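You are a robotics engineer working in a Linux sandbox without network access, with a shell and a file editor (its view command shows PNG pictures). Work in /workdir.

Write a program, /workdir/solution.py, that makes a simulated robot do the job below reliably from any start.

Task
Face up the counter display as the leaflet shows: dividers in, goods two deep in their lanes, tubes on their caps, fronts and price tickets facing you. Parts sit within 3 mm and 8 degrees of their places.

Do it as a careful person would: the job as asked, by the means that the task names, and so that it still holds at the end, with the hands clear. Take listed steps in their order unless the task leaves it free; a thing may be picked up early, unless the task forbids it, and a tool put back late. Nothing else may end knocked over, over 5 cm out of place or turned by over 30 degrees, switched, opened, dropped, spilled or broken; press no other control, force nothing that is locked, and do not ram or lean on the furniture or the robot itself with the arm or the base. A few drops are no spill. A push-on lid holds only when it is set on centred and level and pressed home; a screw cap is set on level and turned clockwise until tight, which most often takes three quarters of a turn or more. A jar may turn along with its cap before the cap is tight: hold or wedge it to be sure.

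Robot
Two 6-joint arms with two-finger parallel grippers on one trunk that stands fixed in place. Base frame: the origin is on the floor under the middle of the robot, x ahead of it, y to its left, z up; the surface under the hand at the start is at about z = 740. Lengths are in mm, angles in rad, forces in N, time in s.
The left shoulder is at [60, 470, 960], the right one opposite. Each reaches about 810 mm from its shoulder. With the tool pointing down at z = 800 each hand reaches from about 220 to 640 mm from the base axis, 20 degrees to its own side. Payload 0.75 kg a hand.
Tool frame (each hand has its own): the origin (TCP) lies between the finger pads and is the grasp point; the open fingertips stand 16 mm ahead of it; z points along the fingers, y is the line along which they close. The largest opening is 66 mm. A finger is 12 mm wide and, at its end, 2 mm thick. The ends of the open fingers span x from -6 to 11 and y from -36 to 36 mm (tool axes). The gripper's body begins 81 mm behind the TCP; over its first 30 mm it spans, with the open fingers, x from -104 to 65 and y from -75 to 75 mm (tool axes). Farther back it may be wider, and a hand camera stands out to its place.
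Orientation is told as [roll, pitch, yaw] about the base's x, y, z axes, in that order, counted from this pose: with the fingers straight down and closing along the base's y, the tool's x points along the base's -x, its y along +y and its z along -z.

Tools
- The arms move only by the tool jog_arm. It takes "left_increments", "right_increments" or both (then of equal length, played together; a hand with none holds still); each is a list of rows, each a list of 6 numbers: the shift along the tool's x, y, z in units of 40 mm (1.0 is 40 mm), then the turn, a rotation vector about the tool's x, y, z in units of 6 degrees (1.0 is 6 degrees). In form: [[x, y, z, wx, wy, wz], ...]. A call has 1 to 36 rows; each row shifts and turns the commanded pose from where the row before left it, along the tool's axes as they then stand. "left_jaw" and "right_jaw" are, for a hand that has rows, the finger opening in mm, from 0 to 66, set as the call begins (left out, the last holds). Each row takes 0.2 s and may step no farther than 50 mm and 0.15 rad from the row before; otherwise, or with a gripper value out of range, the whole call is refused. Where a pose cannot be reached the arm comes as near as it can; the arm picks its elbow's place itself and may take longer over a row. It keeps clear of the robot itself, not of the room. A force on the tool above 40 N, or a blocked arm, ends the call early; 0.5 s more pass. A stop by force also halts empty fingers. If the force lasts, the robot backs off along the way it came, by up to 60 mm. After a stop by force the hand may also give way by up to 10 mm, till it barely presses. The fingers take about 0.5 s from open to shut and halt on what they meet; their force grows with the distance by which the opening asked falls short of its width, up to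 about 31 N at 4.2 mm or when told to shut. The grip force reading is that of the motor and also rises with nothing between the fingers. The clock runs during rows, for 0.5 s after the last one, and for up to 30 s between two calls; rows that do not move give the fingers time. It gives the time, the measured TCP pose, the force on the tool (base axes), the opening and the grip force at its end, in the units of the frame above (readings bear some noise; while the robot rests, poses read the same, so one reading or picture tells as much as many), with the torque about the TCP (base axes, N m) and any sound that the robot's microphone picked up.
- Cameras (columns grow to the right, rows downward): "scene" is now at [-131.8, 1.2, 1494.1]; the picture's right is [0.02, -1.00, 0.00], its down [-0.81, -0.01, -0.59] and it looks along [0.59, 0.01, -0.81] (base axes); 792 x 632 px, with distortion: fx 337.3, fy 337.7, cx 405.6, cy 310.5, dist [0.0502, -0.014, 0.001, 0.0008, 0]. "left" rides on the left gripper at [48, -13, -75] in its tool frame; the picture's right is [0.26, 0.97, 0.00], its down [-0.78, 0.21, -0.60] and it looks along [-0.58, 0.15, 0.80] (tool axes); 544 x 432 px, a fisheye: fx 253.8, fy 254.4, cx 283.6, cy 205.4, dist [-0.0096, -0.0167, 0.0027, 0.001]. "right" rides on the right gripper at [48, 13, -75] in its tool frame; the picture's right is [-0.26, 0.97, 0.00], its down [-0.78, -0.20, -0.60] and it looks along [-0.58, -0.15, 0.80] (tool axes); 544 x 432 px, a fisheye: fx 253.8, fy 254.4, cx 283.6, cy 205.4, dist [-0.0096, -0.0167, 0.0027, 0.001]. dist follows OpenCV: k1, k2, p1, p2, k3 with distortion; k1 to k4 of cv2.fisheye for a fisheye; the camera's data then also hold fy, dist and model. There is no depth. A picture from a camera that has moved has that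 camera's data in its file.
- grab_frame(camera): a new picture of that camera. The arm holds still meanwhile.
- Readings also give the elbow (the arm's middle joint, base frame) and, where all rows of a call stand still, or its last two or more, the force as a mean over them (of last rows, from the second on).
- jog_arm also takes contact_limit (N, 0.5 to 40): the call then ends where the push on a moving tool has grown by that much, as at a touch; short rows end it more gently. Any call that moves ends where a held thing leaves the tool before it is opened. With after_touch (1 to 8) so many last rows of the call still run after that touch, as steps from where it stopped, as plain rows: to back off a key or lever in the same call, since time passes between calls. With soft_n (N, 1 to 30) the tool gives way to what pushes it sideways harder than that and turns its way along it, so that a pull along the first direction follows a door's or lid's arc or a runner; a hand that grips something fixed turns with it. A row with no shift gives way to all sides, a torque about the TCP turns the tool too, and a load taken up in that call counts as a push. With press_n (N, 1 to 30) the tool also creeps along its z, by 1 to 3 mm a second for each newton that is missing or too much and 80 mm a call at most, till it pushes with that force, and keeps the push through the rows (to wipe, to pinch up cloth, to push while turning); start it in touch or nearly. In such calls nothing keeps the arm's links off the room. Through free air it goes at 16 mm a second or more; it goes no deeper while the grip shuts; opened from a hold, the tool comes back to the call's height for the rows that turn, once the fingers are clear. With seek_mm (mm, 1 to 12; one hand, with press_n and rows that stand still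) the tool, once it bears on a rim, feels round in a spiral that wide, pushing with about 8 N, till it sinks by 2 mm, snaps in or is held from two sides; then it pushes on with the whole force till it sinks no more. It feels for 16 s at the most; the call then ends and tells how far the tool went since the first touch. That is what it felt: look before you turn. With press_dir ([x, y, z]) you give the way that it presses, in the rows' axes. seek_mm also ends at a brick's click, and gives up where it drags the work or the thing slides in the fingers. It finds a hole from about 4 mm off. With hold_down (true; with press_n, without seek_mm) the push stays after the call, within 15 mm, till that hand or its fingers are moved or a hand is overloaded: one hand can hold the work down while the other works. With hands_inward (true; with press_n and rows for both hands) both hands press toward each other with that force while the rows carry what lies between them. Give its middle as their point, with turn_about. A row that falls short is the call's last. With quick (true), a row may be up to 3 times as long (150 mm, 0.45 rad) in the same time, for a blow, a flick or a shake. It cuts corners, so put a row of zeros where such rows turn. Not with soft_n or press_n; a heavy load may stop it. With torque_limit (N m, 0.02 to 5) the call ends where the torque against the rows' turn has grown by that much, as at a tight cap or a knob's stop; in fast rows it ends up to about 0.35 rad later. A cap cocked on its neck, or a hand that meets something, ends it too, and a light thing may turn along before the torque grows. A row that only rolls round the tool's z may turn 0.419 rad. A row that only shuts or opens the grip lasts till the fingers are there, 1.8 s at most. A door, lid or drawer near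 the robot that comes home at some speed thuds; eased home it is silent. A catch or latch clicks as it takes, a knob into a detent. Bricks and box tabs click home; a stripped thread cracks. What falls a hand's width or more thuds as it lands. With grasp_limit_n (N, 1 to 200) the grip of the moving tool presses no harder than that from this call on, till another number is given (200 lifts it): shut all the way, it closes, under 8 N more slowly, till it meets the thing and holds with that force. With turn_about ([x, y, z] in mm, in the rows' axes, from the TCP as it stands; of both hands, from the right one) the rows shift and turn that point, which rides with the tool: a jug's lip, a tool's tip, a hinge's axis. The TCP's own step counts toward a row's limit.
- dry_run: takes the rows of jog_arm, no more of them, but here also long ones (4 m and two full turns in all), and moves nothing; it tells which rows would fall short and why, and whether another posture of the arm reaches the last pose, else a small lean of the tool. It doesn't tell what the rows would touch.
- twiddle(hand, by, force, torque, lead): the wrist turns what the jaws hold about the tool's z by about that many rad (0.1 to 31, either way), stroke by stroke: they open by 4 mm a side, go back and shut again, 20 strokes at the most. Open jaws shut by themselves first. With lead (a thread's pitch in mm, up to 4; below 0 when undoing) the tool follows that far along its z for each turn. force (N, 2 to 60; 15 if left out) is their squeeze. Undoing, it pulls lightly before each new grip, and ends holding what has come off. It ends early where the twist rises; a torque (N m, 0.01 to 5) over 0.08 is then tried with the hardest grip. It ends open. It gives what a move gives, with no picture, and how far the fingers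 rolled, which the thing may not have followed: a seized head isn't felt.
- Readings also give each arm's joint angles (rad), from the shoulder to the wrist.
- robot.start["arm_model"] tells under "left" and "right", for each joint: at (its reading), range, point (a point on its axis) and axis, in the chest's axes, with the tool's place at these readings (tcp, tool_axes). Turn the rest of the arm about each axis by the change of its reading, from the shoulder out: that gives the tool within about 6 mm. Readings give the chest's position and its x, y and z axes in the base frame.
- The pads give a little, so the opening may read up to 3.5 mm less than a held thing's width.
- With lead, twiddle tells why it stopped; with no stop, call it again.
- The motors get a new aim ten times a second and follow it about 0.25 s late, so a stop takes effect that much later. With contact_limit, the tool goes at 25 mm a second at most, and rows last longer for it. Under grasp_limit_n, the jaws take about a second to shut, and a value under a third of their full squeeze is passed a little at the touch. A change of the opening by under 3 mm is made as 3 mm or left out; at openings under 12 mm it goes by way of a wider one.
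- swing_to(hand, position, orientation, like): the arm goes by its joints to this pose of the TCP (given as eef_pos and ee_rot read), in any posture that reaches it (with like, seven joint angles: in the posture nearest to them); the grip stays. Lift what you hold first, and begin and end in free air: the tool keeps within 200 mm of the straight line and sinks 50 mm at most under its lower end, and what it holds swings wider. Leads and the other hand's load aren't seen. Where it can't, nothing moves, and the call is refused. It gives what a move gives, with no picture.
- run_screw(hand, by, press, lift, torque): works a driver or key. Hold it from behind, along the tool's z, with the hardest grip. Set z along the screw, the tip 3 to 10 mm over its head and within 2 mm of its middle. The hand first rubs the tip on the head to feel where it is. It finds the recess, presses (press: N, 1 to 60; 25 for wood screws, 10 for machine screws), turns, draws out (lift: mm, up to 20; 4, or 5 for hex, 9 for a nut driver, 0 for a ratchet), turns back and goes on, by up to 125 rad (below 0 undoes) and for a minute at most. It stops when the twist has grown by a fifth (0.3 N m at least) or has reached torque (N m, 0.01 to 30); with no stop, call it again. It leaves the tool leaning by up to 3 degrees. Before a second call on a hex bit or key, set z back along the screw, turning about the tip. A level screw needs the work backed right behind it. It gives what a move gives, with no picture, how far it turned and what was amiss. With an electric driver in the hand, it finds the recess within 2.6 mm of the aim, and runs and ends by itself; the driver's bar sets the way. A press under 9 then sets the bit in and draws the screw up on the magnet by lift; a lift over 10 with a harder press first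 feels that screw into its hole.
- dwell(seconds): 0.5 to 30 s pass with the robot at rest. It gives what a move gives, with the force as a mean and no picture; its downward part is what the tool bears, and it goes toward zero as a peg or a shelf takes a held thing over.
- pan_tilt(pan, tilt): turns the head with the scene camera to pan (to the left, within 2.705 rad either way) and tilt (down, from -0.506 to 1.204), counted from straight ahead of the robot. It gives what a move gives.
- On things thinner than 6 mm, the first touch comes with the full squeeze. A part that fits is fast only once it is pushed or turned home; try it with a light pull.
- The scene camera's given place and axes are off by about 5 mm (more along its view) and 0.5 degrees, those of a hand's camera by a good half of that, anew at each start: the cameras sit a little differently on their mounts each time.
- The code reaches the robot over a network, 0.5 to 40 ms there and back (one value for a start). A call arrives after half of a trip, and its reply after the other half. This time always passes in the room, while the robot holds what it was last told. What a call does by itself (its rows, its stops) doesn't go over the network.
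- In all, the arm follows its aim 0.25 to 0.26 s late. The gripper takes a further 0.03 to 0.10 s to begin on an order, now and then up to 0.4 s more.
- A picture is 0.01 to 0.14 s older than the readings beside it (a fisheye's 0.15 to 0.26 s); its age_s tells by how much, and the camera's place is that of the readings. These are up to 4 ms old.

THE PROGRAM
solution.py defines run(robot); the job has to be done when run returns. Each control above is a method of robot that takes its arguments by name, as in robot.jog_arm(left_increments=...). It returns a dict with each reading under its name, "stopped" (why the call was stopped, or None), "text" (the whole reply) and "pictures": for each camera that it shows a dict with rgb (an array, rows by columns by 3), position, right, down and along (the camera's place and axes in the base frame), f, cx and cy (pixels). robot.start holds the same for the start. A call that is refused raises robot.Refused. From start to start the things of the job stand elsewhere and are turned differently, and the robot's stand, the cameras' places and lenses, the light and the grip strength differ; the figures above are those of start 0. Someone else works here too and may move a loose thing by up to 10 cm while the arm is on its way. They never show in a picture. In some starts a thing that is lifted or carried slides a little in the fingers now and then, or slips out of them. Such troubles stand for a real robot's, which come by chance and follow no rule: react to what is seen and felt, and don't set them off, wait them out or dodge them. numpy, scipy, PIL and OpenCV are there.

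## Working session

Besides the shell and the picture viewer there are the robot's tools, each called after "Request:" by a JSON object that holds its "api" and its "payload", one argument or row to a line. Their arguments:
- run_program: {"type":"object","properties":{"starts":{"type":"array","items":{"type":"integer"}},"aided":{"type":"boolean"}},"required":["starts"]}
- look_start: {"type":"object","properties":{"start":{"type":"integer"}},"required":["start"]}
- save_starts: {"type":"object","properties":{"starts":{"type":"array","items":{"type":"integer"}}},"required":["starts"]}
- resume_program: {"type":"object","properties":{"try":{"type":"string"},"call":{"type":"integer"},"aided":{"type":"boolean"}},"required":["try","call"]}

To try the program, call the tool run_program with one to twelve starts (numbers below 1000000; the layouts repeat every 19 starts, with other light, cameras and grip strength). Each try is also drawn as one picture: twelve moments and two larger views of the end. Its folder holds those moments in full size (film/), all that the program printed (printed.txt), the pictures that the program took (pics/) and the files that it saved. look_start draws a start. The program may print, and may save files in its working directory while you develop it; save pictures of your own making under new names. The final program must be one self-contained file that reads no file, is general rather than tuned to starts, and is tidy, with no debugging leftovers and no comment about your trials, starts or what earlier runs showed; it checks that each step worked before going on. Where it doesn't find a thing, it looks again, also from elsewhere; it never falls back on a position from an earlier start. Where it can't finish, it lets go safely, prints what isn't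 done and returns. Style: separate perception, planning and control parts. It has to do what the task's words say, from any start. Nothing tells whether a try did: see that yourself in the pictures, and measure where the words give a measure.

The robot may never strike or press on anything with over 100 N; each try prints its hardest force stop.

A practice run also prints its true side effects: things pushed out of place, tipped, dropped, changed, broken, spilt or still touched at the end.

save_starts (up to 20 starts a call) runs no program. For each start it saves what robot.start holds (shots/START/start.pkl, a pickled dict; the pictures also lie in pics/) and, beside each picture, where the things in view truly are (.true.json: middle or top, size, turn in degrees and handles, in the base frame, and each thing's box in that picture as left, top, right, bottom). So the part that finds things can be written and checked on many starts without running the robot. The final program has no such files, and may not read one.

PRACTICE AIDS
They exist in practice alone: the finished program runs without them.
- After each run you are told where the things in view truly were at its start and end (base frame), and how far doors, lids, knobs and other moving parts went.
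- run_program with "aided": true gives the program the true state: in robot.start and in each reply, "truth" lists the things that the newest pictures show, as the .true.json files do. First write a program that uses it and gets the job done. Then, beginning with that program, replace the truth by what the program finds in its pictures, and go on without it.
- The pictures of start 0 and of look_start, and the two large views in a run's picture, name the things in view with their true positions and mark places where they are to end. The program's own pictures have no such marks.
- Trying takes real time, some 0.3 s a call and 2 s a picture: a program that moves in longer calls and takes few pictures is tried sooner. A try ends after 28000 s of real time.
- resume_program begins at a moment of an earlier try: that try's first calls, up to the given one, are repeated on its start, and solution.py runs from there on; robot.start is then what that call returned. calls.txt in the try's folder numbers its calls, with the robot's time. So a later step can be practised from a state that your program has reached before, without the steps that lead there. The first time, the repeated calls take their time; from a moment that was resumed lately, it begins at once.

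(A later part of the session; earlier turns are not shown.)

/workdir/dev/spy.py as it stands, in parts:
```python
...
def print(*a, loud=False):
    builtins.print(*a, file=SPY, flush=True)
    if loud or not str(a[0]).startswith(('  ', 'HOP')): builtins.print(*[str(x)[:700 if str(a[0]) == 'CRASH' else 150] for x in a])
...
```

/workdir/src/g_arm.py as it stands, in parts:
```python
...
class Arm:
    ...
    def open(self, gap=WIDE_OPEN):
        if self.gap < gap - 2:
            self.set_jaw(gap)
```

```bash
cd /workdir && cat src/g_arm.py src/h_rig.py; export OMP_NUM_THREADS=1 OPENBLAS_NUM_THREADS=1; (for s in 0 2 4 6 8 10 12 14 16 18; do python dev/fake.py $s > /tmp/fake$s.out 2>&1; done) > /dev/null 2>&1 &
(for s in 1 3 5 7 9 11 13 15 17; do python dev/fake.py $s > /tmp/fake$s.out 2>&1; done) > /dev/null 2>&1 &
sleep 1
```

```text
# ======================================================================
# Control: one arm
# ======================================================================

SAG_PER_TORQUE = np.array([0.0, 2.85, 1.55, 11.0, 5.0, 0.0]) * 1e-3
SAG_PER_LOAD = np.array([0.0, 10.0, 8.0, 10.0, 10.0, 0.0]) * 1e-3
PLAY = np.array([3.0, 8.5, 6.0, 3.8, 3.8, 3.6]) * 1e-3
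PLAY_PER_TORQUE = np.array([0.0, 1.4, 0.7, 0.0, 0.0, 0.0]) * 1e-3
SCATTER = np.array([0.7, 1.6, 1.8, 1.2, 1.5, 1.2]) * 1e-3
JOINT_SETS = np.array(list(itertools.product((0.0, 1.0), repeat=6))[1:])
MISS_WEIGHT = np.array([1.0, 1.0, 0.3, 22.0, 22.0, 40.0])
SHOULDER = np.eye(6)[1]
LEAST_BEND = 0.068
MOST_STRAIN = 22.0


class Trouble(Exception):
    """A step did not work as planned."""


class FellShort(Trouble):
    """An arm came to rest before the end of its rows, without having met anything."""


class Slipped(Trouble):
    """What a hand held has left its grip."""


class Stalled(Trouble):
    """An arm cannot raise what it holds."""


def off_straight(last, aims):
    """The aims, changed so that the wrist keeps off its straight posture or steps across it in one row."""
    def bent(aim, angle):
        return np.r_[aim[:4], np.copysign(max(abs(angle), LEAST_BEND), angle), aim[5]]

    for aim in aims:
        if aim[4] * last[4] < 0:
            middle = last + (aim - last) * last[4] / (last[4] - aim[4])
            yield from (bent(middle, np.copysign(0, end[4])) for end in (last, aim))
        last = bent(aim, aim[4])
        yield last


class Arm:
    """Moves one arm through true postures, leading its motors by their errors, sag and friction."""

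    def __init__(self, robot, sense):
        self.robot, self.sense = robot, sense
        self.hand, self.model = sense.name, sense.model
        self.drift, self.aim = np.zeros(6), None
        self.read(robot.start)

    @property
    def q(self):
        return self.sense.q

    @property
    def pose(self):
        return self.sense.body.pose

    def read(self, reply):
        turned = Rotation.from_euler("xyz", reply[f"{self.hand}_ee_rot"]).as_matrix()
        self.reading = pose(turned @ TOOL_DOWN, reply[f"{self.hand}_eef_pos"])
        self.gap = float(reply[f"{self.hand}_finger_gap"])
        q = np.delete(np.array(reply[f"{self.hand}_joint angles"], float), 2)
        weight = np.array([1, 1, 1, 120, 120, 120])[:, None]
        slope = self.model.jacobian(q) * weight
        miss = difference(self.reading, self.model.tool(q)) * weight[:, 0]
        self.sense.motors = q + np.linalg.solve(slope.T @ slope + 3000 * np.eye(6), slope.T @ miss)
        self.sense.body.shape = hand_shape(round(self.gap))
        self.sense.update()
        if reply.get("stopped"):
            self.aim = None
            raise (Slipped if "left the tool" in reply["stopped"] else Trouble)(f"the {self.hand} arm was stopped: {reply['stopped']}")
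        if "out of reach" in reply["text"]:
            self.aim = None
            raise FellShort(f"the {self.hand} arm did not get there")

    def sag(self, q):
        """How far the joints rest beyond their aim in the middle of their play."""
        own, loaded = self.model.torques(q), self.model.torques(q, self.sense.payload)
        return SAG_PER_TORQUE * own + SAG_PER_LOAD * (loaded - own) + self.drift

    def play(self, q):
        """How far an aim may stray either way before friction lets the joint follow."""
        return PLAY + PLAY_PER_TORQUE * np.abs(self.model.torques(q, self.sense.payload))

    def rest(self):
        """The present aim; after a stop it is set anew where the motors are."""
        if self.aim is None:
            with suppress(Trouble):
                self.swing(self.sense.motors - self.sag(self.sense.motors))
        return self.sense.motors if self.aim is None else self.aim

    def strain(self):
        """How far the tool is held above the height at which its aim would leave it in free air."""
        motors = self.sense.motors
        return (self.model.tool(motors) - self.model.tool(self.rest() + self.sag(motors)))[2, 3]

    def jog(self, aims, **options):
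        """Send motor aims as rows of tool increments, and give the arm time to settle."""
        rows, self.aim = [], self.rest()
        for aim in off_straight(self.aim, aims + 2 * aims[-1:]):
            for count in itertools.count(1):
                poses = self.model.tool(np.linspace(self.aim, aim, count + 1))
                steps = inverse(poses[:-1]) @ poses[1:]
                steps = np.c_[steps[:, :3, 3], turn_vector(steps[:, :3, :3])]
                if np.all(np.linalg.norm(steps.reshape(-1, 2, 3), axis=2) < (48, 0.145)):
                    break
            rows += (steps / np.repeat([40, 6 * DEG], 3)).tolist()
            self.aim = aim
        for first in range(0, len(rows), 36):
            self.read(self.robot.jog_arm(**{f"{self.hand}_increments": rows[first:first + 36]}, **options))

    def swing(self, aim):
        goal = self.model.tool(aim)
        try:
            reply = self.robot.swing_to(
                hand=self.hand, position=goal[:3, 3].tolist(), like=np.insert(aim, 2, 0).tolist(),
                orientation=Rotation.from_matrix(goal[:3, :3] @ TOOL_DOWN).as_euler("xyz").tolist())
        except self.robot.Refused as refusal:
            raise Trouble(f"the {self.hand} arm cannot go there: {refusal}") from None
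        self.aim = aim
        self.read(reply)

    def follow(self, postures):
        """Pass through postures, one a row, and rest in the middle of the joints' play."""
        rest = self.rest()
        offset = rest - self.sense.motors + self.sag(self.sense.motors)
        start, aims, way = self.sense.motors, [], np.zeros(6)
        last = start.copy()
        for q in map(self.sense.motors_for, postures):
            moves = np.abs(q - last) > 8e-4
            way[moves], last[moves] = np.sign(q - last)[moves], q[moves]
            middle = q - self.sag(q) + offset * np.exp(-np.linalg.norm(q - start) / 0.06)
            if not aims:
                aims.append(rest + way * self.play(q))
            aims.append(middle + way * self.play(q))
        self.jog(aims + [aims[-1], middle])
        return np.abs(way) * (self.sense.motors - q)

    def slide(self, *poses, step=8.0):
        """Move the tool along straight lines through poses."""
        path = [self.q]
        for goal in poses:
            line = self.model.line(path[-1], goal, step)
            if line is None:
                raise Trouble(f"the {self.hand} arm cannot follow a straight line there")
            path += list(line)
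        self.follow(path[1:])

    def travel(self, postures):
        """Go straight from posture to posture."""
        for goal in postures:
            start = self.q
            tools = self.model.tool(np.linspace(start, goal, 20))
            steps = inverse(tools[:-1]) @ tools[1:]
            count = 2 + int(max(np.linalg.norm(steps[:, :3, 3], axis=1).sum() / 35,
                                np.linalg.norm(turn_vector(steps[:, :3, :3]), axis=1).sum() / 0.11,
                                np.abs(goal - start).max() / 0.15))
            part = np.arange(1, count + 1) / count
            miss = self.follow(start + (part - np.sin(2 * np.pi * part) / 20)[:, None] * (goal - start))
            self.drift += 0.08 * np.clip(miss, -0.02, 0.02)

    def miss(self, goal, point, height=0.0):
        """How far a point of the tool is from where the goal pose has it, and what each joint does to that.

        With a height, the point is to hover that high, such that the shoulder alone would lower it there.
        """
        at = transform(self.pose, point)
        slope = self.model.jacobian(self.q, at)
        miss, mix = np.r_[transform(goal, point) - at, difference(goal, self.pose)[3:]], np.eye(6)
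        if height:
            mix[:, 2] = -slope[:, 1] / slope[2, 1]
            mix[2, 2] = 1
        mix *= MISS_WEIGHT[:, None]
        return mix @ miss + height * MISS_WEIGHT * np.eye(6)[2], mix @ slope

    def trim(self, goal, point, within, height=0.0, tries=8):
        """Edge toward a goal, each time with the few joints that promise to end nearest."""
        for _ in range(tries):
            miss, slope = self.miss(goal, point, height)
            if np.linalg.norm(miss) < within:
                break
            slopes = slope * JOINT_SETS[:, None, :]
            steps = np.linalg.solve(np.swapaxes(slopes, 1, 2) @ slopes + 300 * np.eye(6), (miss @ slopes)[..., None])[..., 0]
            left = np.sum((steps @ slope.T - miss) ** 2, 1) + np.sum((slopes * SCATTER) ** 2, (1, 2))
            step = 0.85 * steps[np.argmin(left)]
            middle = self.rest() + step
            self.jog([middle + 0.85 * np.sign(step) * self.play(self.q)] * 2 + [middle])
            if self.strain() > MOST_STRAIN:
                self.aim = None
                raise Trouble(f"the {self.hand} hand is held up by something")

    def lower(self, distance, point):
        """Lower a point of the tool, or raise it, with the shoulder alone."""
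        step = -distance / self.model.jacobian(self.q, transform(self.pose, point))[2, 1] * SHOULDER
        start, lead = self.rest(), np.sign(step) * self.play(self.q)
        self.jog(list(np.linspace(start, start + step, 2 + int(abs(distance) / 3)) + lead) + [start + step + lead, start + step])

    def set_jaw(self, gap):
        self.jog([self.rest()] * 2, **{f"{self.hand}_jaw": float(gap)})

    def open(self, gap=WIDE_OPEN):
        if self.gap < gap - 2:
            self.set_jaw(gap)


# ======================================================================
# Control: travelling and looking
# ======================================================================

PARK = np.array([-0.6, -0.6, 1.9, 0.0, 1.5, 0.0])
HEAD_POSES = ((0.0, 0.9), (0.25, 0.8), (-0.25, 0.8), (0.0, 1.05))
SEARCH_POINTS = ((290, 120), (290, -120), (110, 300), (110, -300), (-60, 150), (-60, -150), (330, 350), (330, -350),
                 (20, 480), (20, -480), (160, 0))


class Rig:
    """Both arms and all cameras: takes the arms through free air and keeps the scene up to date."""

    def __init__(self, robot):
        self.robot, self.rng = robot, np.random.default_rng(0)
        self.scene = Scene()
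        self.finder, self.planner = Finder(self.scene), Planner(self.scene, self.rng)
        self.arms = {sense.name: Arm(robot, sense) for sense in self.scene.hands}
        self.head = None
        self.search_points = itertools.cycle(SEARCH_POINTS)
        for hand, arm in self.arms.items():
            arm.sense.find_mount(robot.start["pictures"][hand], arm.reading)

    def other(self, arm):
        return next(other for other in self.arms.values() if other is not arm)

    def mover(self, arm, but=()):
        held = [thing for thing in self.scene.things if thing.carrier is arm.sense.body]
        load = (held[0].kind.cloud, held[0].local) if held else ()
        return Mover(arm.model, self.scene.bodies(but=[*held, *but]) + self.other(arm).sense.bodies(), arm.gap, *load)

    def route(self, arm, goal):
        """A free way to a posture; it passes above all things if both its ends are that high."""
        mover = self.mover(arm)
        high = replace(mover, bodies=mover.bodies + [Body(ANY_THING, self.scene.table.pose)])
        for option in ([high] if high.clearance(np.array([arm.q, goal])).min() > 15 else []) + [mover]:
            route = option.route(arm.q, goal, self.rng)
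            if route is not None:
                return route
        raise Trouble(f"the {arm.hand} arm finds no free way")

    def go(self, arm, q):
        """Travel to a posture, with the other arm out of the way."""
        self.park(self.other(arm))
        self.travel(arm, q)

    def post_watcher(self, arm, thing, visit):
        """Send the other hand to where it can watch a visit; gives its sense, or None if there is no such place."""
        other = self.other(arm)
        q = self.planner.lookout(other.sense, arm.sense, thing, visit)
        if q is not None:
            with suppress(Trouble):
                self.travel(other, q)
                other.open()
                return other.sense
            self.park(other)
        return None

    def park(self, *arms):
        for arm in arms or self.arms.values():
            if np.abs(arm.q - PARK).max() > 0.15:
                self.travel(arm, PARK)

    def travel(self, arm, q):
        for _ in range(3):
            with suppress(FellShort):
                return arm.travel(self.route(arm, q))
        raise Trouble(f"the {arm.hand} arm does not get there")

    def withdraw(self, arm):
        """Draw a hand back or up from among the things, along the roomiest straight line."""
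        back = -arm.pose[:3, 2]
        tools = [shifted(arm.pose, length * unit(way)) for length in (90, 45) for way in (back, 2 * back + UP, back + 2 * UP, UP)]
        tool = self.mover(arm).roomiest(arm.q, tools)
        if tool is not None:
            with suppress(Trouble):
                arm.slide(tool)

    def picture(self, camera):
        return View(self.robot.grab_frame(camera=camera)["pictures"][camera])

    def look(self, sense, **options):
        """Learn from a new picture; gives for each body that should show how well it does."""
        arms = [body for hand in self.scene.hands if hand is not sense for body in hand.bodies()]
        return self.finder.look(sense, self.picture(sense.name), arms, **options)

    def inspect(self, point, distance=280.0, azimuth=None, suspect=None):
        """Look at a point from above all things, with the hand that gets there most easily."""
        for arm in sorted(self.arms.values(), key=lambda arm: np.linalg.norm(arm.pose[:2, 3] - point[:2])):
            q = self.planner.vantage(arm.sense, point, distance, azimuth)
            if q is not None:
                with suppress(Trouble):
                    self.go(arm, q)
                    arm.open()
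                    return self.look(arm.sense, suspect=suspect, thorough=True)
        return {}

    def survey(self):
        """Find the display, let each hand learn its errors there, and take stock of the table."""
        self.park()
        for pan, tilt in HEAD_POSES:
            self.robot.pan_tilt(pan=pan, tilt=tilt)
            view = self.picture("scene")
            self.head = HeadSense(view, self.scene.belief)
            if self.finder.find_display(self.head, view):
                break
        else:
            raise Trouble("the display is not to be seen")
        for arm in self.arms.values():
            q = self.planner.vantage(arm.sense, transform(self.scene.display.pose, (100, 0, 30)), 330)
            if q is not None:
                self.go(arm, q)
                self.look(arm.sense)
        self.finder.look(self.head, view, thorough=True)
        self.head.learns = False

    def find_all(self):
        """Look from one place after another until every thing is found, and which way it faces is clear."""
        for _ in range(len(STOCK) * LOOKS_AROUND):
            unsure = [thing for thing in self.scene.things if thing.place is None and not is_sure(thing)
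                      and thing.looks < LOOKS_AROUND + (thing.missing or is_doubtful(thing)) * len(SEARCH_POINTS)]
            if not unsure:
                break
            thing = min(unsure, key=lambda thing: (
                thing.missing, min(np.linalg.norm(thing.centre - arm.pose[:3, 3]) for arm in self.arms.values())))
            count, thing.looks = thing.looks, thing.looks + 1
            if count < LOOKS_AROUND and not thing.missing:
                self.inspect(thing.centre, 280, yaw_of(thing.pose) + np.pi * count if 0 < count < 3 else None, thing)
            elif count == 0:
                self.park()
                self.look(self.head, thorough=True)
            elif count < LOOKS_AROUND and thing.pose[2, 3] > 0:
                self.inspect(thing.centre, 330, (count - 2) * 1.2)
            else:
                self.inspect(transform(self.scene.display.pose, (*next(self.search_points), 60)), 330)
```

```bash
cd /workdir && cat dev/lib.py dev/rec.py; ls runs | tail -20; cat src/b_things.py
```

```text
import glob, pickle, json, time, os
for _f in sorted(glob.glob('/workdir/src/*.py')): exec(compile(open(_f).read(), _f, 'exec'))
np.set_printoptions(precision=2, suppress=True, linewidth=170)
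def load(run):
    run=glob.glob(f'/workdir/runs/{run:03d}_*')[0] if isinstance(run,int) else run if run[0]=='/' else '/workdir/runs/'+run
    L=pickle.load(open(run+'/log.pkl','rb'))
    if os.path.exists(run+'/pics.bin'):
        mm=np.memmap(run+'/pics.bin',np.uint8,'r')
        for e in L['log']:
            for p in e.get('reply',{}).get('pictures',{}).values(): at,sh=p['rgb']; p['rgb']=mm[at:at+np.prod(sh)].reshape(sh)
    return L
def tile(ims,name,n=3):
    ims=list(ims)
    while len(ims)%n: ims.append(np.zeros_like(ims[0]))
    cv2.imwrite('/workdir/v/'+name,np.vstack([np.hstack(ims[i:i+n]) for i in range(0,len(ims),n)]))
def overlay(view,sets,scale=2):
    im=cv2.resize(np.clip(view.rgb[:,:,::-1]*view.gain[::-1],0,255).astype(np.uint8),None,fx=scale,fy=scale,interpolation=cv2.INTER_CUBIC)
    for e in sets:
        px=view.pixels(transform(e.body.pose,e.points))
        for i,p in enumerate(px):
            c=(0,255,255)
            if e.found is not None:
                r=abs((p-e.found[i])@e.normals[i]); c=(0,220,0) if r<1.2*e.noise[i] and e.weight[i]>.3 else (0,0,255) if e.weight[i]>.3 else (255,0,255)
            cv2.circle(im,tuple(np.rint(((p+.5)*scale-.5)*8).astype(int)),8,c,-1,cv2.LINE_AA,3)
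    return im
def show(view,tracked,bodies,scale=2,reach=2):
    sets=[expected_edges(view,b,bodies) for b in tracked]
    for e in sets: match_edges(view,e,reach*e.noise)
    return overlay(view,sets,scale)
def read_pose(r,h): return pose(Rotation.from_euler('xyz',r[h+'_ee_rot']).as_matrix()@TOOL_DOWN,r[h+'_eef_pos'])
def upright(view,at,fov=60,size=(260,400),im=None):
    eye=view.pose[:3,3]; z=unit(np.array(at)-eye); x=unit(np.cross(z,UP)); y=np.cross(z,x); f=size[1]/2/np.tan(fov*DEG/2)
    u,v=np.meshgrid(np.arange(size[0])-size[0]/2,np.arange(size[1])-size[1]/2)
    px=view.pixels(eye+u[...,None]*x+v[...,None]*y+f*z)
    return np.clip(view.sample(px)[:,:,::-1],0,255).astype(np.uint8).copy()
fm=lambda v,k=1:' '.join('%6.1f'%(x*k) for x in v)
exec(open('/workdir/dev/truth.py').read())
def replay(L,call):
    n=[n for n in L['notes'] if n['kind']=='pic' and n['call']==call][0]
    v=View(L['log'][call-1]['reply']['pictures'][n['hand']]); v.pose=n['camera']; v.gain=n['gain']
    B=[Body(DISPLAY,n['display'])]+[Body(KINDS[k].shape,p) for k,p,m in n['things'] if not m]
    al=B+[Body(TABLE,n['display'])]+([Body(hand_shape(round(n['gap'])),n['tool'])] if n['hand']!='scene' else [])
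    for h,(q,g) in n.get('arms',{}).items():
        if h!=n['hand']: al=[Kinematics(h).body(q),Body(hand_shape(round(g)),Kinematics(h).tool(q))]+al
    return v,B,al
def pics(run,calls,n=3,scale=1,name='a.png',dots=True):
    L=load(run); ims=[]
    for c in calls:
        v,B,al=replay(L,c); im=show(v,B if dots else [],al,scale); im=cv2.resize(im,(int(544*scale),int(432*scale))); cv2.putText(im,str(c),(4,22),0,.7,(0,255,255),2); ims.append(im)
    tile(ims,name,n)
def calls(run,a,b):
    L=load(run)
    for i in range(a,b+1):
        e=L['log'][i-1]; r=e.get('reply',{}); h=e['kw'].get('hand') or e['kw'].get('camera') or [k for k in e['kw'] if 'incr' in k][0].split('_')[0]
        if e['name']=='grab_frame': print(i,'pic'); continue
        if not r: print(i,e); continue
        print(i,e['name'][:5],h[0],len(e['kw'].get(h+'_increments',[])),e['kw'].get(h+'_jaw',''),'pos',fm(r[h+'_eef_pos']),'rot',fm(r[h+'_ee_rot'],57.3),'F',fm(r[h+'_force']),'gap',r[h+'_finger_gap'],r[h+'_grasp_force'],r['stopped'] or '',r.get('sound',''))
def truth_at(L,call):
    tr=[]
    for e in L['log'][:call][::-1]:
        if 'reply' in e and e['name']=='grab_frame': return e['reply']['truth']
def single(L,call,name,near,spread=3,fix=None):
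    v,B,al=replay(L,call); D=B[0]; b=min([b for b in B if b.shape is KINDS[name].shape],key=lambda b:np.linalg.norm((inverse(D.pose)@b.pose)[:2,3]-near[:2]))
    c0=v.pose; b0=D.pose@standing(*near); hand=al[-1]; m=inverse(c0)@hand.pose
    if fix: fix(B)
    def place(x): v.pose=nudged(c0,x[:6]); hand.local=v.pose@m; b.local=nudged(b0,x[6:])
    f=align([(v,[D,b],al)],place,np.diag(np.r_[1.5,1.5,1.5,.005,.005,.005,RESTING*spread]**2),0,(2,1,.4,0,0))
    return f,v,b,D,al
def plot(series,size=(320,260),title=''):
    im=np.full((size[1],size[0],3),255,np.uint8); P=np.vstack([np.c_[x,y] for x,y in series]); lo,hi=P.min(0),P.max(0); sp=np.maximum(hi-lo,1e-6); lo=lo-.08*sp; sp=sp*1.16
    to=lambda p:np.rint(np.c_[(p[:,0]-lo[0])/sp[0]*size[0],size[1]-(p[:,1]-lo[1])/sp[1]*size[1]]).astype(np.int32)
    for k in (0,1):
        st=10**np.floor(np.log10(sp[k]/3)); st*=[1,2,5][int(np.searchsorted([2,5],sp[k]/3/st))]
        for v in np.arange(np.ceil(lo[k]/st),(lo[k]+sp[k])/st)*st:
            p=np.array([lo,lo+sp]); p[:,k]=v; a,b=to(p); cv2.line(im,tuple(a),tuple(b),(220,220,220)); cv2.putText(im,'%g'%round(v,4),(int(a[0])+1,int(a[1])-2),0,.35,(90,90,90))
    for (x,y),c in zip(series,[(200,0,0),(0,0,220),(0,150,0),(0,140,220),(160,0,160),(0,0,0)]*5):
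        p=to(np.c_[x,y]); cv2.polylines(im,[p],False,c,1,cv2.LINE_AA)
        for q in p: cv2.circle(im,tuple(q),2,c,-1)
    cv2.putText(im,title,(60,14),0,.5,(0,0,0)); cv2.rectangle(im,(0,0),size,(0,0,0)); return im
def frames(s):
    L=load(glob.glob('/workdir/runs/01[45]_start%d'%s)[0]); return L,[(e['kw']['camera'],e['reply']) for e in L['log'] if e['name']=='grab_frame']
def events(run,thr=3):
    """truth changes of things that are far from both hands"""
    L=load('/workdir/runs/'+run); prev={}; tcp={h:np.array(L['start'][h+'_eef_pos']) for h in SIDES}; gap={h:66 for h in SIDES}; jaw=dict(gap); last=[]
    known=[dict(t) for t in L['start']['truth']]
    for i,e in enumerate(L['log'],1):
        r=e.get('reply',{})
        for h in SIDES:
            if h+'_eef_pos' in r: tcp[h]=np.array(r[h+'_eef_pos'])
            jaw[h]=e['kw'].get(h+'_jaw',jaw[h])
        if r.get('sound'): print(i,'SOUND',r['sound'])
        todo=[]; free=list(known)
        for t in r.get('truth',[]):
            m=[k for k in free if k['name']==t['name'] and np.linalg.norm(np.subtract(k['centre'],t['centre']))<thr and abs(k['tilt']-t['tilt'])<4 and abs(wrap(k['yaw']-t['yaw'],360))<5]
            if m: free=[k for k in free if k is not m[0]]
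            else: todo.append(t)
        for t in todo:
            m=[k for k in free if k['name']==t['name']]
            if not m: known.append(dict(t)); continue
            k=min(m,key=lambda k:np.linalg.norm(np.subtract(k['centre'],t['centre']))-1e3*k.get('held',0))
            held=any(jaw[h]==0 and np.linalg.norm(tcp[h]-t['centre'])<115 for h in SIDES)
            if not held and not k.get('held'): print(i,e['name'][:4],t['name'],k['centre'],k['yaw'],k['tilt'],'->',t['centre'],t['yaw'],t['tilt'],'| tcp',*[np.round(tcp[h]) for h in SIDES])
            k.update(t); k['held']=held
    return L
def full(L,n):
    v,B,al=replay(L,n['call']); lf=[t for t in L['start'].get('truth',[])+[t for e in L['log'][:60] for t in e.get('reply',{}).get('truth',[])] if t['name']=='leaflet']
    return v,B,al+[Body(CARTONS,n['display']),ROBOT_BASE]+[Body(LEAFLET,true_pose(t)) for t in lf[:1]]
def scene_at(L,call):
    n=[n for n in L['notes'] if n['kind']=='pic' and n['call']<=call][-1]; v,B,al=full(L,n)
    sc=Scene(); sc.display.local=n['display']; sc.backdrop+=[a for a in al if a.shape is LEAFLET]
    for t,(k,p,m) in zip(sc.things,n['things']):
        t.local=p; t.missing=m; t.confirmed=True
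        for pl in PLACES:
            if pl.kind is t.kind and np.linalg.norm(sc.where(pl)[:3,3]-p[:3,3])<8: t.place=pl
    for h in sc.hands: h.motors=n['arms'][h.name][0]; h.update()
    return sc


class Recorder:
    def __init__(self, robot):
        self._r, self.log, self.start, self.Refused = robot, [], robot.start, robot.Refused
        self.notes = []
    def __getattr__(self, name):
        f = getattr(self._r, name)
        def call(**kw):
            e = dict(name=name, kw=kw); self.log.append(e)
            try: e['reply'] = f(**kw)
            except self.Refused as x:
                e['refused'] = str(x); print('REFUSED', name, x); raise
            if e['reply'].get('stopped'): print('STOPPED', len(self.log), name, e['reply']['stopped'])
            r = e['reply']
            if r.get('pictures'):
                e['reply'] = dict(r, pictures={})
                for c, p in r['pictures'].items():
                    with open('pics.bin', 'ab') as f_: at = f_.tell(); f_.write(np.ascontiguousarray(p['rgb'], np.uint8).tobytes())
                    e['reply']['pictures'][c] = dict(p, rgb=(at, p['rgb'].shape))
            return r
        return call
    def note(self, **kw):
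        self.notes.append(dict(call=len(self.log), **kw))
    def save(self):
        import pickle
        pickle.dump(dict(start=self.start, log=self.log, notes=self.notes), open('log.pkl', 'wb'))
np.set_printoptions(precision=2, suppress=True, linewidth=170)
028_start70
028_start71
028_start72
028_start73
028_start74
028_start75
028_start76
028_start77
029_start71
029_start73
029_start76
029_start77
030_start78
030_start79
030_start80
030_start81
030_start82
030_start83
030_start84
030_start85


# ======================================================================
# Models: the display and the things that go into it
# ======================================================================
# The display's frame lies on the table under the middle of the ticket rack, x toward the back.
# A thing's frame lies in the middle of its foot, and its front faces -x.

DECK_Z, GROOVE_Z, SLOT_Z = 30.0, 20.0, 18.0
RACK_TOP, RACK_Z = 16.0, 4.0
TICKET_PINCH_Z = 40.0
YAWS = np.arange(24) * 15 * DEG
SLOT_X, GROOVE_X, FRONT_ROW_X, BACK_ROW_X = 81.5, 168.0, 136.8, 193.7
LANE_Y = (120.0, 40.0, -40.0, -120.0)
GROOVE_Y = (80.0, 0.0, -80.0)
RACK_Y = (127.5, 42.5, -42.5, -127.5)
TABLE_X, TABLE_Y = (-128.0, 620.0), (-650.0, 650.0)


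def slotted(xs, half_width, zs, colour, slot_xs, slot_ys, half_length):
    """A plate with a row of slots through it."""
    cuts = sorted([-half_width, half_width] + [y + s * half_length for y in slot_ys for s in (-1, 1)])
    return ([block(ends, (-half_width, half_width), zs, colour) for ends in zip(xs, slot_xs)]
            + [block(slot_xs, ys, zs, colour) for ys in zip(cuts[::2], cuts[1::2])])


def display_shape():
    deck, wall, rack, width = (190, 193, 198), (143, 146, 150), (132, 136, 140), (-165.8, 165.8)
    solids = slotted((106.5, 227.8), 165.8, (0, 29.7), deck, (111.0, 224.0), GROOVE_Y, 9.25)
    solids += slotted((72.2, 106.5), 165.8, (0, 29.7), deck, (77.9, 85.1), LANE_Y, 36.3)
    solids += slotted((-13.9, 13.9), 170.4, (0, 15.9), rack, (-4.5, 4.5), RACK_Y, 37.3)
    solids += [block((109, 226), (-100, 100), (0, 19.6), (157, 161, 167)),
               block((76, 88), (-160, 160), (0, SLOT_Z), (140, 142, 150), False),
               block((-12.2, 12.2), (-192.7, 192.7), (0, 1.5), rack)]
    walls = [block((227.8, 232.7), width, (0, 99.0), wall), block((105.5, 108.25), width, (29.7, 44.9), (188, 203, 213))]
    walls += [block((108.25, 227.8), (162.3 * side, 165.8 * side), (29.7, 74.2), wall) for side in (-1, 1)]
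    for y, ink in zip(LANE_Y, [(286, 172, 124), (120, 138, 202), (295, 300, 300), (135, 183, 148)]):
        solids += [block((227.5, 227.8), (y - 37, y + 37), (74.4, 94.5), ink),
                   block((72.0, 72.2), (y - 37, y + 37), (4.8, 24.8), 0.85 * np.array(ink))]
    hull = [block((72.2, 232.7), width, (0, DECK_Z)), block((-14, 14), (-171, 171), (0, RACK_TOP)),
            block((-13, 13), (-194, 194), (0, 3)), block((165, 191), (-190, 190), (0, 3))]
    return Shape(solids + walls, hull + walls)


DISPLAY = display_shape()
TABLE = Shape([block(TABLE_X, TABLE_Y, (-1, 0), TABLE_COLOUR, False)], [block(TABLE_X, TABLE_Y, (-60, 0))])
CARTONS = Shape([block((462, 620), (side * 255, side * 610), (0, 290), (235, 185, 135), False) for side in (-1, 1)], motley=True)
LEAFLET = Shape([Solid([(x + dx, y, z) for x, z in ((-94, 0), (52, 265)) for dx in (0, 2) for y in (-210, 210)], (300, 300, 297))],
                [Solid([(x, y, z) for x, z in ((-98, 0), (98, 0), (45, 268), (60, 268)) for y in (-213, 213)])], motley=True)


def sunk_depth(point):
    """How deep a point of the display's frame lies under the top of the deck or the rack."""
    depth = DISPLAY.hull.cast(point + 40 * UP, -UP[None])[0][0]
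    return 40 - depth if depth < 38 else 0.0


def rectangle(half_width, low, high):
    return np.array([(-half_width, low), (half_width, low), (half_width, high), (-half_width, high)], float)


def ellipse(half_width, low, high, count=32):
    angle = np.arange(count) * 2 * np.pi / count
    return np.c_[half_width * np.cos(angle), (low + high) / 2 + (high - low) / 2 * np.sin(angle)]


def lotus(half_width, low, high):
    half = np.array([(0, 0.04), (0.4, 0), (0.7, 0.08), (0.9, 0.27), (1, 0.52), (0.68, 0.55), (0.62, 0.86), (0.24, 0.78)])
    return np.vstack([half, [(0, 1)], half[:0:-1] * [-1, 1]]) * [half_width, high - low] + [0, low]


def painter(colour, front, back):
    """A colour function from a ground colour and each face's prints, as (outline in y and z, ink)."""
    sheets = np.full((2, 840, 320, 3), colour, np.float32)
    for sheet, prints in zip(sheets, (front, back)):
        for outline, ink in prints:
            cv2.fillPoly(sheet, [np.rint((outline + [40, 0]) * 4).astype(np.int32)], tuple(map(float, ink)))

    def paint(points):
        column, row = np.clip(np.rint((points[:, 1:] + [40, 0]) * 4), 0, [319, 839]).astype(int).T
        return sheets[(points[:, 0] > 0).astype(int), row, column]
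    return paint


def printed_line(outline, depth):
    """A closed outline in y and z laid on the surface x = depth(y, z)."""
    ends = zip(outline, np.roll(outline, -1, 0))
    flat = np.vstack([np.linspace(a, b, 2 + int(np.linalg.norm(b - a) / 6))[:-1] for a, b in ends] + [outline[:1]])
    return np.c_[np.broadcast_to(depth(*flat.T), len(flat)), flat]


def tube_section(z, width, height):
    """Half the width and half the thickness of a tube at a height."""
    rise = np.clip((z - 24) / (height - 31), 0, 1)
    return 22 + (width / 2 - 22) * rise ** 1.08, 22 - 21 * rise ** 1.85


def tube_shape(width, height, colour, cap, accent, label):
    def rings(levels, count):
        angle = np.arange(count) * 2 * np.pi / count
        wide, thick = tube_section(np.array(levels)[:, None], width, height)
        return np.stack(np.broadcast_arrays(thick * np.cos(angle), wide * np.sin(angle), np.c_[levels]), -1).reshape(-1, 3)

    def depth(y, z):
        wide, thick = tube_section(z, width, height)
        return thick * np.sqrt(np.maximum(1 - (y / wide) ** 2, 0))

    def up(*parts):
        return 24 + (height - 24) * np.array(parts)

    band = (rectangle(40, 0, *up(0.098)), accent)
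    oval, leaf = ellipse(0.345 * width, *up(0.276, 0.746)), lotus(0.106 * (height - 24), *up(0.752, 0.885))
    panel, code = rectangle(width / 3, *up(0.115, 0.905)), rectangle(14, *up(0.15, 0.25))
    rim, name, text = ellipse(0.345 * width + 0.6, *up(0.272, 0.75)), rectangle(18, *up(0.49, 0.56)), rectangle(17, *up(0.29, 0.88))
    paint = painter(colour, [band, (rim, accent), (oval, label), (name, 0.72 * np.array(label)), (leaf, accent)],
                    [band, (panel, label), (text, 0.92 * np.array(label)), (code, (205, 200, 190))])
    crimp = corners((-1.2, 1.2), (-width / 2, width / 2), (height - 7, height))
    solids = [Solid(np.vstack([rings([0.0], 24) * [0.97, 0.97, 1], rings([2.0, 24.0], 24)]), cap),
              Solid(rings(np.linspace(24, height - 7, 8), 24), paint),
              Solid(np.vstack([crimp, corners((-1.2, 1.2), (-20, 20), (height - 40,))]), colour)]
    hull = Solid(np.vstack([rings(np.r_[0, up(0.2, 0.5, 0.75)], 12) * [1.04, 1.01, 1], crimp]))
    marks = [printed_line(outline, lambda y, z: -depth(y, z)) for outline in (oval, leaf)]
    marks += [printed_line(outline, depth) for outline in (panel, code)]
    return Shape(solids, [hull], marks)


def box_shape():
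    leaf, code = lotus(18.5, 68, 93), rectangle(18, 14, 35)
    paint = painter((122, 169, 120), [(leaf, (210, 233, 186))], [(code, (203, 205, 186))])
    marks = [printed_line(leaf, lambda y, z: -22), printed_line(code, lambda y, z: 22)]
    return Shape([block((-22, 22), (-25, 25), (0, 135), paint)], marks=marks)


def divider_shape():
    blade = [(end * (43.5 + 11.5 * np.cos(a)), y, 43.5 + 11.5 * np.sin(a))
             for end in (1, -1) for a in np.linspace(0, np.pi / 2, 5) for y in (-1.9, 1.9)]
    colour = (85, 83, 80)
    return Shape([block((-55, 55), (-7.9, 7.9), (0, 10), colour),
                  Solid(np.vstack([blade, corners((-55, 55), (-1.9, 1.9), (4,))]), colour)])


def ticket_shape(colour):
    """The screen stands out against a coloured frame; on a white ticket only the price and the code do."""
    screen, price, code = rectangle(29, 16, 44), rectangle(13, 27, 35.5) + (5.8, 0), rectangle(5.7, 25.5, 37.5) - (20.7, 0)
    prints = [(screen, (200, 198, 182))] if np.ptp(colour) > 30 else [(outline, (170, 168, 155)) for outline in (price, code)]
    return Shape([block((-2.5, 2.5), (-35, 35), (0, 52), painter(colour, prints, []))],
                 marks=[printed_line(outline, lambda y, z: -2.5) for outline, _ in prints])


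@dataclass
class Grasp:
    """A tool pose in a thing's frame, with the finger gap around the thing and on it.

    A grasp that steers may be begun at an angle: closing the fingers turns the thing into line.
    """
    pose: np.ndarray
    gap: float
    width: float
    cost: float
    steers: bool = False


def grasps_at(point, azimuths, tilts, gap, width, cost=0.0, steers=False):
    """Grasps with the fingers closing level; the tool leans toward an azimuth, camera uppermost."""
    return [Grasp(pose(turn_z(a * DEG) @ turn_y(-t * DEG) @ turn_x(np.pi), point), gap, width,
                  cost + (t < 0) * 0.4 + abs(wrap(a, 90)) / 60, steers)
            for a in azimuths for t in tilts]


def drawn_back(distance, grasps):
    """The same grasps, so much nearer to the fingertips."""
    return [replace(g, pose=g.pose @ pose(None, (0, 0, -distance))) for g in grasps]


def tube_grasps(width, height):
    wide, thick = tube_section(92, width, height)
    body = [g for a in range(0, 360, 15) for g in grasps_at(
        (0, 0, 92), (a,), (56, 62, 68, 75, 82), WIDE_OPEN, 2 * np.hypot(wide * np.cos(a * DEG), thick * np.sin(a * DEG)))]
    return (body + drawn_back(8, grasps_at((0, 0, 76), (0, 180), (62, 74, 86), WIDE_OPEN, 51, 1.5))
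            + grasps_at((0, 0, height + 1), (90, -90), (-25, -12, 0, 12, 25), 28, 6, 0.5, True)
            + drawn_back(7, grasps_at((0, 0, height - 9.5), (90, -90), (38, 50, 62, 74, 86), 28, 6, 1.3, True)))


def box_grasps():
    tilts = (-25, -12, 0, 12, 25, 38, 50, 62, 74, 86)
    return [g for z, some, cost in ((116, tilts, 0), (80, tilts[-3:], 1.5)) for g in
            grasps_at((0, 0, z), (0, 180), some, WIDE_OPEN, 50, cost) + grasps_at((0, 0, z), (90, -90), some, 62, 44, cost + 0.2)]


def cross_grasps(height, azimuths, width):
    """Grasps across goods that lie on the table, leaning along them either way, with the camera on either side."""
    grasps = drawn_back(8, grasps_at((0, 0, height), azimuths, range(42, 150, 17), WIDE_OPEN, width, ((height - 70) / 25) ** 2))
    return [replace(g, pose=g.pose @ pose(turn_z(roll)), cost=g.cost + g.pose[2, 2] ** 2) for g in grasps for roll in (0, np.pi)]


def divider_grasps():
    return [g for x in (0, -20, 20, -38, 38) for g in grasps_at((x, 0, 47), (0, 180), (-20, 0, 15, 30, 42, 54), 28, 3.8, (x / 30) ** 2)]


def ticket_grasps():
    """Grasps of the top edge with just the fingertips."""
    return drawn_back(16, [g for y in (0, -18, 18) for tilt in range(-48, 49, 12)
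                           for g in grasps_at((0, y, TICKET_PINCH_Z), (90, -90), (tilt,), 20, 5, abs(y) / 30 + (tilt / 40) ** 2)])


@dataclass(eq=False)
class Kind:
    """A sort of thing: its looks, how to take it, its mass in kg and the turn after which it looks the same.

    sides are the rotations in which it comes to lie when it falls over, and cross_grasps how it is taken then.
    """
    name: str
    shape: Shape
    grasps: list
    mass: float
    sides: tuple = ()
    cross_grasps: list = None
    period: float = 2 * np.pi
    round: bool = False

    @cached_property
    def fallen(self):
        return replace(self, grasps=self.cross_grasps)

    @cached_property
    def twins(self):
        """The ways round that only its prints tell apart: two, and for a plain block two more on its head."""
        signs = [(1, 1, 1), (-1, -1, 1), (1, -1, -1), (-1, 1, -1)][:4 if len(self.shape.solids) == 1 else 2]
        return np.array([pose(np.diag(sign), self.shape.centre - sign * self.shape.centre) for sign in signs])

    @cached_property
    def stances(self):
        """Trial poses on a spot, by twin and yaw: first upright, then lying on each of its sides."""
        rests = [pose(side, -np.r_[(side @ self.shape.centre)[:2], (self.shape.points @ side[2]).min()]) for side in self.sides]
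        turns = pose(turn_z(YAWS))
        return [turns[:12] @ self.twins[:2, None]] + [turns[:48 // len(self.twins)] @ rest @ self.twins[:, None] for rest in rests]

    @cached_property
    def cloud(self):
        return Cloud(np.vstack([solid.surface(7) for solid in self.shape.hull.solids]))

    @cached_property
    def tools(self):
        return np.array([grasp.pose for grasp in self.grasps])


def tube(name, width, height, mass, *colours):
    body = Body(tube_shape(width, height, *colours), pose())
    across = [g for z, rolls in ((15, (-10, 0, 10)), (45, (-10, 0, 10)), (70, (-10, 0, 10)), (92, (0,)))
              for g in cross_grasps(z, np.add.outer((0, 180), rolls).flat, 2 * tube_section(z, width, height)[0])]
    grasps, across = ([g for g in some if min(hand_cloud(hand, g.gap).clearance(g.pose, [body], 5) for hand in SIDES) > 3]
                      for some in (tube_grasps(width, height), across))
    return Kind(f"{name} tube", body.shape, grasps, mass, (turn_y(94.5 * DEG),), across, round=True)


def box(name, mass):
    across = [g for z in (30, 67, 110) for g in cross_grasps(z, (0, 180), 50) + cross_grasps(z, (90, -90), 44)]
    return Kind(name, box_shape(), box_grasps(), mass, (turn_y(90 * DEG), turn_x(90 * DEG)), across)


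DIVIDER = Kind("lane divider", divider_shape(), divider_grasps(), 0.03, period=np.pi)
GOODS = (tube("orange", 67, 190, 0.1, (276, 150, 78), (105, 115, 93), (105, 125, 98), (284, 264, 228)),
         tube("navy", 70, 200, 0.1, (88, 95, 130), (195, 143, 120), (235, 175, 155), (269, 260, 250)),
         tube("white", 66, 170, 0.1, (282, 282, 266), (123, 100, 78), (140, 180, 120), (246, 262, 229)),
         box("green serum box", 0.1))
TICKETS = tuple(Kind(f"{name} price ticket", ticket_shape(colour), ticket_grasps(), 0.02) for name, colour in
                [("orange", (245, 150, 100)), ("blue", (88, 102, 165)), ("white", (225, 223, 212)), ("green", (110, 158, 120))])
STOCK = TICKETS + 2 * (GOODS[0], GOODS[1], GOODS[3]) + 3 * (DIVIDER,) + 2 * (GOODS[2],)


@dataclass(eq=False)
class Place:
    """Where a kind of thing belongs, in which step, from how high it is lowered there and how deep it sinks.

    It is lowered by setback behind its place, which keeps the front row off the display's lip.
    """
    name: str
    kind: Kind
    local: np.ndarray
    step: int
    lift: float
    depth: float = 0.0
    setback: float = 0.0


PLACES = ([Place(f"groove {n}", DIVIDER, standing(GROOVE_X, y, GROOVE_Z), 1, 38, DECK_Z - GROOVE_Z) for n, y in enumerate(GROOVE_Y, 1)]
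          + [Place(f"{row} of lane {n}", kind, standing(x, y, DECK_Z), step, 56, 0, setback)
             for row, x, step, setback in (("back", BACK_ROW_X, 2, 0), ("front", FRONT_ROW_X, 3, 3))
             for n, (kind, y) in enumerate(zip(GOODS, LANE_Y), 1)]
          + [Place(f"slot {n}", kind, standing(SLOT_X, y, SLOT_Z), 4, 30, DECK_Z - SLOT_Z) for n, (kind, y) in enumerate(zip(TICKETS, LANE_Y), 1)])


@dataclass(eq=False)
class Thing(Body):
    """One of the things of the job; place is set once it has been put there.

    A missing thing keeps the pose at which it was last seen. votes is the pictures' evidence for each trial yaw of
    its stance, and facing that for each of its twins; confirmed tells that a hand's camera has seen it well where
    it is now, and was_seen that one ever has; looks counts the pictures taken to make sure of it.
    """
    kind: Kind = None
    place: Place = None
    missing: bool = False
    votes: np.ndarray = None
    facing: np.ndarray = None
    confirmed: bool = False
    was_seen: bool = False
    looks: int = 0

    @property
    def stance(self):
        """The trial poses of the way in which it stands or lies."""
        return max(self.kind.stances, key=lambda ways: abs(ways[0, 0, 2, :3] @ self.pose[2, :3]))

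    @property
    def spot(self):
        """The point of the ground under its middle."""
        return np.r_[self.centre[:2], transform(self.pose, self.shape.points)[:, 2].min()]

    def turn_from(self, other):
        """By what angle it is turned from another pose, whichever way round."""
        return np.linalg.norm(turn_vector((inverse(other) @ self.pose @ self.kind.twins)[:, :3, :3]), axis=1).min()

    def doubt(self):
        """Have it looked for anew: a ticket in all the slots, anything else where it was."""
        self.place, self.confirmed, self.looks, self.missing = None, False, 0, self.kind in TICKETS

    @property
    def has_fallen(self):
        return self.is_loose and tilt_of(self.pose) > 1

    @property
    def is_loose(self):
        """Whether it stands on the bare table, where anyone may move it."""
        return self.place is None and self.carrier is None and not self.missing and self.kind not in TICKETS
```

```bash
cd /workdir && cat dev/truth.py; ls runs/030_start81; grep -n "" runs/030_start81/calls.txt | sed -n '1,5p'; wc -l runs/030_start8*/calls.txt; for s in 0 1 2 3 4 5; do tail -n 3 /tmp/fake$s.out; done
```

```text
KINDS = {k.name: k for k in (DIVIDER,) + GOODS + TICKETS}
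def true_pose(t):
    return standing(*t['centre'][:2], t['foot_top_z'][0] if 'foot_top_z' in t else t['centre'][2] - t['size'][2] / 2, (t['yaw'] + 90) * DEG)
def fill_from_truth(scene, truth, rng, noise=1.0):
    b = [t for t in truth if t['name'] == 'blue price ticket'][0]['centre']
    scene.display.local = standing(b[0], 50 * round((b[1] - 42.5) / 50), 740); scene.belief.reset(scene.display, 2 * RESTING * [1, 1, 1, 1, 1, .1])
    scene.backdrop = scene.backdrop[:1]; scene.things = []
    for t in truth:
        if t['name'] == 'leaflet':
            scene.backdrop.append(Body(LEAFLET, true_pose(t)))
        elif t['name'] in KINDS:
            k = KINDS[t['name']]; scene.things.append(Thing(k.shape, pose(), kind=k, confirmed=True, facing=np.array([1e4,0]))); scene.settle(scene.things[-1], nudged(true_pose(t), rng.normal(size=6) * RESTING * noise), 2.5)
calls.txt
film
film.png
pics
printed.txt
solution.py
1:1 0.8 s swing_to
2:2 6.6 s jog_arm
3:3 7.3 s swing_to
4:4 11.6 s jog_arm
5:5 12.8 s pan_tilt
   977 runs/030_start80/calls.txt
   935 runs/030_start81/calls.txt
  1057 runs/030_start82/calls.txt
  1008 runs/030_start83/calls.txt
   934 runs/030_start84/calls.txt
   996 runs/030_start85/calls.txt
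  5907 totaltail: cannot open '/tmp/fake2.out' for reading: No such file or directory
tail: cannot open '/tmp/fake3.out' for reading: No such file or directory
tail: cannot open '/tmp/fake4.out' for reading: No such file or directory
tail: cannot open '/tmp/fake5.out' for reading: No such file or directory
```

```bash
cd /workdir && cat runs/030_start81/printed.txt | head -30; cat runs/030_start85/printed.txt | head; sed -n '690,935p' runs/030_start81/calls.txt | awk '{printf "%s:%s ", $1, substr($4,1,1)} END{print ""}'; ls runs/030_start81/pics | sed -n '1,3p;$p'; ls runs/030_start81/pics | wc -l
```

```text
Trying anew, for the orange price ticket has moved.
The display is faced up.
Trying anew, for the right arm finds no free way.
Trying anew, for the right arm cannot follow a straight line there.
Trying anew, for the fingers did not close on the orange price ticket.
Not done: slot 1 has no orange price ticket.
690:j 691:j 692:g 693:g 694:j 695:j 696:j 697:g 698:g 699:j 700:j 701:j 702:j 703:g 704:g 705:j 706:j 707:j 708:g 709:g 710:j 711:g 712:g 713:j 714:j 715:g 716:j 717:g 718:j 719:j 720:j 721:g 722:g 723:j 724:g 725:j 726:j 727:j 728:j 729:j 730:j 731:j 732:j 733:j 734:g 735:g 736:j 737:g 738:g 739:j 740:j 741:j 742:g 743:g 744:j 745:j 746:g 747:g 748:j 749:j 750:j 751:g 752:g 753:j 754:g 755:g 756:j 757:g 758:g 759:j 760:j 761:j 762:j 763:g 764:g 765:j 766:g 767:j 768:j 769:j 770:j 771:j 772:j 773:j 774:j 775:j 776:g 777:g 778:j 779:g 780:g 781:j 782:j 783:g 784:g 785:j 786:j 787:g 788:g 789:j 790:j 791:j 792:j 793:j 794:g 795:g 796:j 797:g 798:g 799:j 800:g 801:g 802:j 803:j 804:j 805:j 806:g 807:g 808:j 809:g 810:j 811:j 812:j 813:j 814:j 815:j 816:j 817:j 818:g 819:g 820:j 821:g 822:g 823:j 824:j 825:g 826:g 827:j 828:j 829:g 830:g 831:j 832:j 833:j 834:g 835:g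 836:j 837:g 838:g 839:j 840:g 841:g 842:j 843:j 844:j 845:j 846:g 847:g 848:j 849:j 850:g 851:j 852:j 853:g 854:j 855:g 856:j 857:g 858:j 859:g 860:j 861:g 862:j 863:g 864:j 865:g 866:j 867:g 868:j 869:g 870:j 871:g 872:j 873:g 874:j 875:g 876:j 877:g 878:j 879:g 880:j 881:g 882:j 883:g 884:j 885:g 886:j 887:g 888:j 889:g 890:j 891:j 892:g 893:g 894:j 895:g 896:j 897:j 898:j 899:j 900:j 901:j 902:j 903:j 904:g 905:g 906:j 907:g 908:g 909:j 910:j 911:g 912:g 913:j 914:j 915:g 916:g 917:j 918:j 919:j 920:g 921:g 922:j 923:g 924:g 925:j 926:g 927:g 928:j 929:j 930:j 931:j 932:g 933:j 934:g 935:j 
000_left.json
000_left.png
000_right.json
989_right.png
714
```

```bash
cd /workdir && cat dev/mont.py; ls runs/030_start81/pics | grep png | grep scene | tr '\n' ' '; echo; ls runs/030_start85/pics | grep png | grep scene | tr '\n' ' '; sleep 120; for s in 0 1 2 3 4 5; do tail -n 2 /tmp/fake$s.out; done
```

```text
import sys,cv2,numpy as np,glob
run,out,cols=sys.argv[1],sys.argv[2],int(sys.argv[3])
ims=[]
for a in sys.argv[4:]:
    crop=None
    if ':' in a: a,c=a.split(':'); crop=list(map(int,c.split(',')))
    f=glob.glob(f'/workdir/runs/{run}/pics/{int(a):03d}_*.png')[0]; im=cv2.imread(f)
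    if crop: im=im[crop[1]:crop[3],crop[0]:crop[2]]
    s=min(544/im.shape[1],432/im.shape[0]); im=cv2.resize(im,None,fx=s,fy=s,interpolation=cv2.INTER_CUBIC)
    b=np.zeros((432,544,3),np.uint8); b[:im.shape[0],:im.shape[1]]=im[:432,:544]
    cv2.putText(b,f.split('/')[-1][:-4],(5,20),0,0.7,(0,255,255),2); ims.append(b)
while len(ims)%cols: ims.append(np.zeros_like(ims[0]))
cv2.imwrite('/workdir/v/'+out+'.png',np.vstack([np.hstack(ims[i:i+cols]) for i in range(0,len(ims),cols)]))
000_scene.png 008_scene.png 042_scene.png 083_scene.png 122_scene.png 167_scene.png 203_scene.png 224_scene.png 233_scene.png 271_scene.png 306_scene.png 354_scene.png 380_scene.png 430_scene.png 463_scene.png 499_scene.png 530_scene.png 566_scene.png 604_scene.png 636_scene.png 688_scene.png 722_scene.png 774_scene.png 817_scene.png 860_scene.png 901_scene.png 905_scene.png 910_scene.png 914_scene.png 918_scene.png 922_scene.png 926_scene.png 930_scene.png 934_scene.png 938_scene.png 942_scene.png 947_scene.png 
000_scene.png 008_scene.png 043_scene.png 086_scene.png 1011_scene.png 127_scene.png 174_scene.png 210_scene.png 252_scene.png 317_scene.png 368_scene.png 409_scene.png 439_scene.png 476_scene.png 511_scene.png 548_scene.png 583_scene.png 617_scene.png 673_scene.png 701_scene.png 747_scene.png 795_scene.png 835_scene.png 875_scene.png 907_scene.png 922_scene.png 967_scene.png The display is faced up.
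END calls 421 hops 19 t 1234 real 60 cpu 60 MB 188
The display is faced up.
END calls 479 hops 22 t 1434 real 94 cpu 94 MB 195
The display is faced up.
END calls 551 hops 24 t 1616 real 83 cpu 83 MB 196tail: cannot open '/tmp/fake5.out' for reading: No such file or directory
```

```bash
cd /workdir && cat > dev/pmap.py <<'E'
import sys,glob,os
run='/workdir/runs/'+sys.argv[1]
calls=[l.split() for l in open(run+'/calls.txt')]
g=[int(c[0]) for c in calls if c[-1]=='grab_frame']
p=sorted((int(os.path.basename(f).split('_')[0]),os.path.basename(f)[:-4]) for f in glob.glob(run+'/pics/*.png'))
p=[x for x in p if x[0]>0]
print(len(g),len(p))
a,b=int(sys.argv[2]),int(sys.argv[3])
print(' '.join('%d=%s'%(c,n[1][:n[1].index('_')+2]) for c,n in zip(g,p) if a<=c<=b))
E
python dev/pmap.py 030_start81 660 935; tail -3 runs/030_start81/calls.txt
```

```text
354 354
661=712_r 662=713_l 664=715_r 665=716_l 670=722_s 671=723_l 673=725_l 683=735_l 684=736_r 686=738_l 687=739_r 692=744_l 693=745_r 697=749_l 698=750_r 703=755_l 704=756_r 708=760_l 709=761_r 711=763_l 712=764_r 715=768_r 717=770_r 721=774_s 722=775_r 724=777_r 734=787_r 735=788_l 737=790_r 738=791_l 742=795_r 743=796_l 746=799_r 747=800_l 751=804_r 752=805_l 754=807_r 755=808_l 757=810_r 758=811_l 763=817_s 764=818_r 766=820_r 776=830_r 777=831_l 779=833_r 780=834_l 783=837_r 784=838_l 787=841_r 788=842_l 794=848_r 795=849_l 797=851_r 798=852_l 800=854_r 801=855_l 806=860_s 807=861_r 809=863_r 818=872_r 819=873_l 821=875_r 822=876_l 825=879_r 826=880_l 829=883_r 830=884_l 834=888_r 835=889_l 837=891_r 838=892_l 840=894_r 841=895_l 846=901_s 847=902_r 850=905_s 853=908_r 855=910_s 857=912_r 859=914_s 861=916_r 863=918_s 865=920_r 867=922_s 869=924_r 871=926_s 873=928_r 875=930_s 877=932_r 879=934_s 881=936_r 883=938_s 885=940_r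 887=942_s 889=944_r 892=947_s 893=948_r 895=950_r 904=959_r 905=960_l 907=962_r 908=963_l 911=966_r 912=967_l 915=970_r 916=971_l 920=975_r 921=976_l 923=978_r 924=979_l 926=981_r 927=982_l 932=987_r 934=989_r
933 2146.5 s jog_arm
934 2146.5 s grab_frame
935 2154.8 s jog_arm
```

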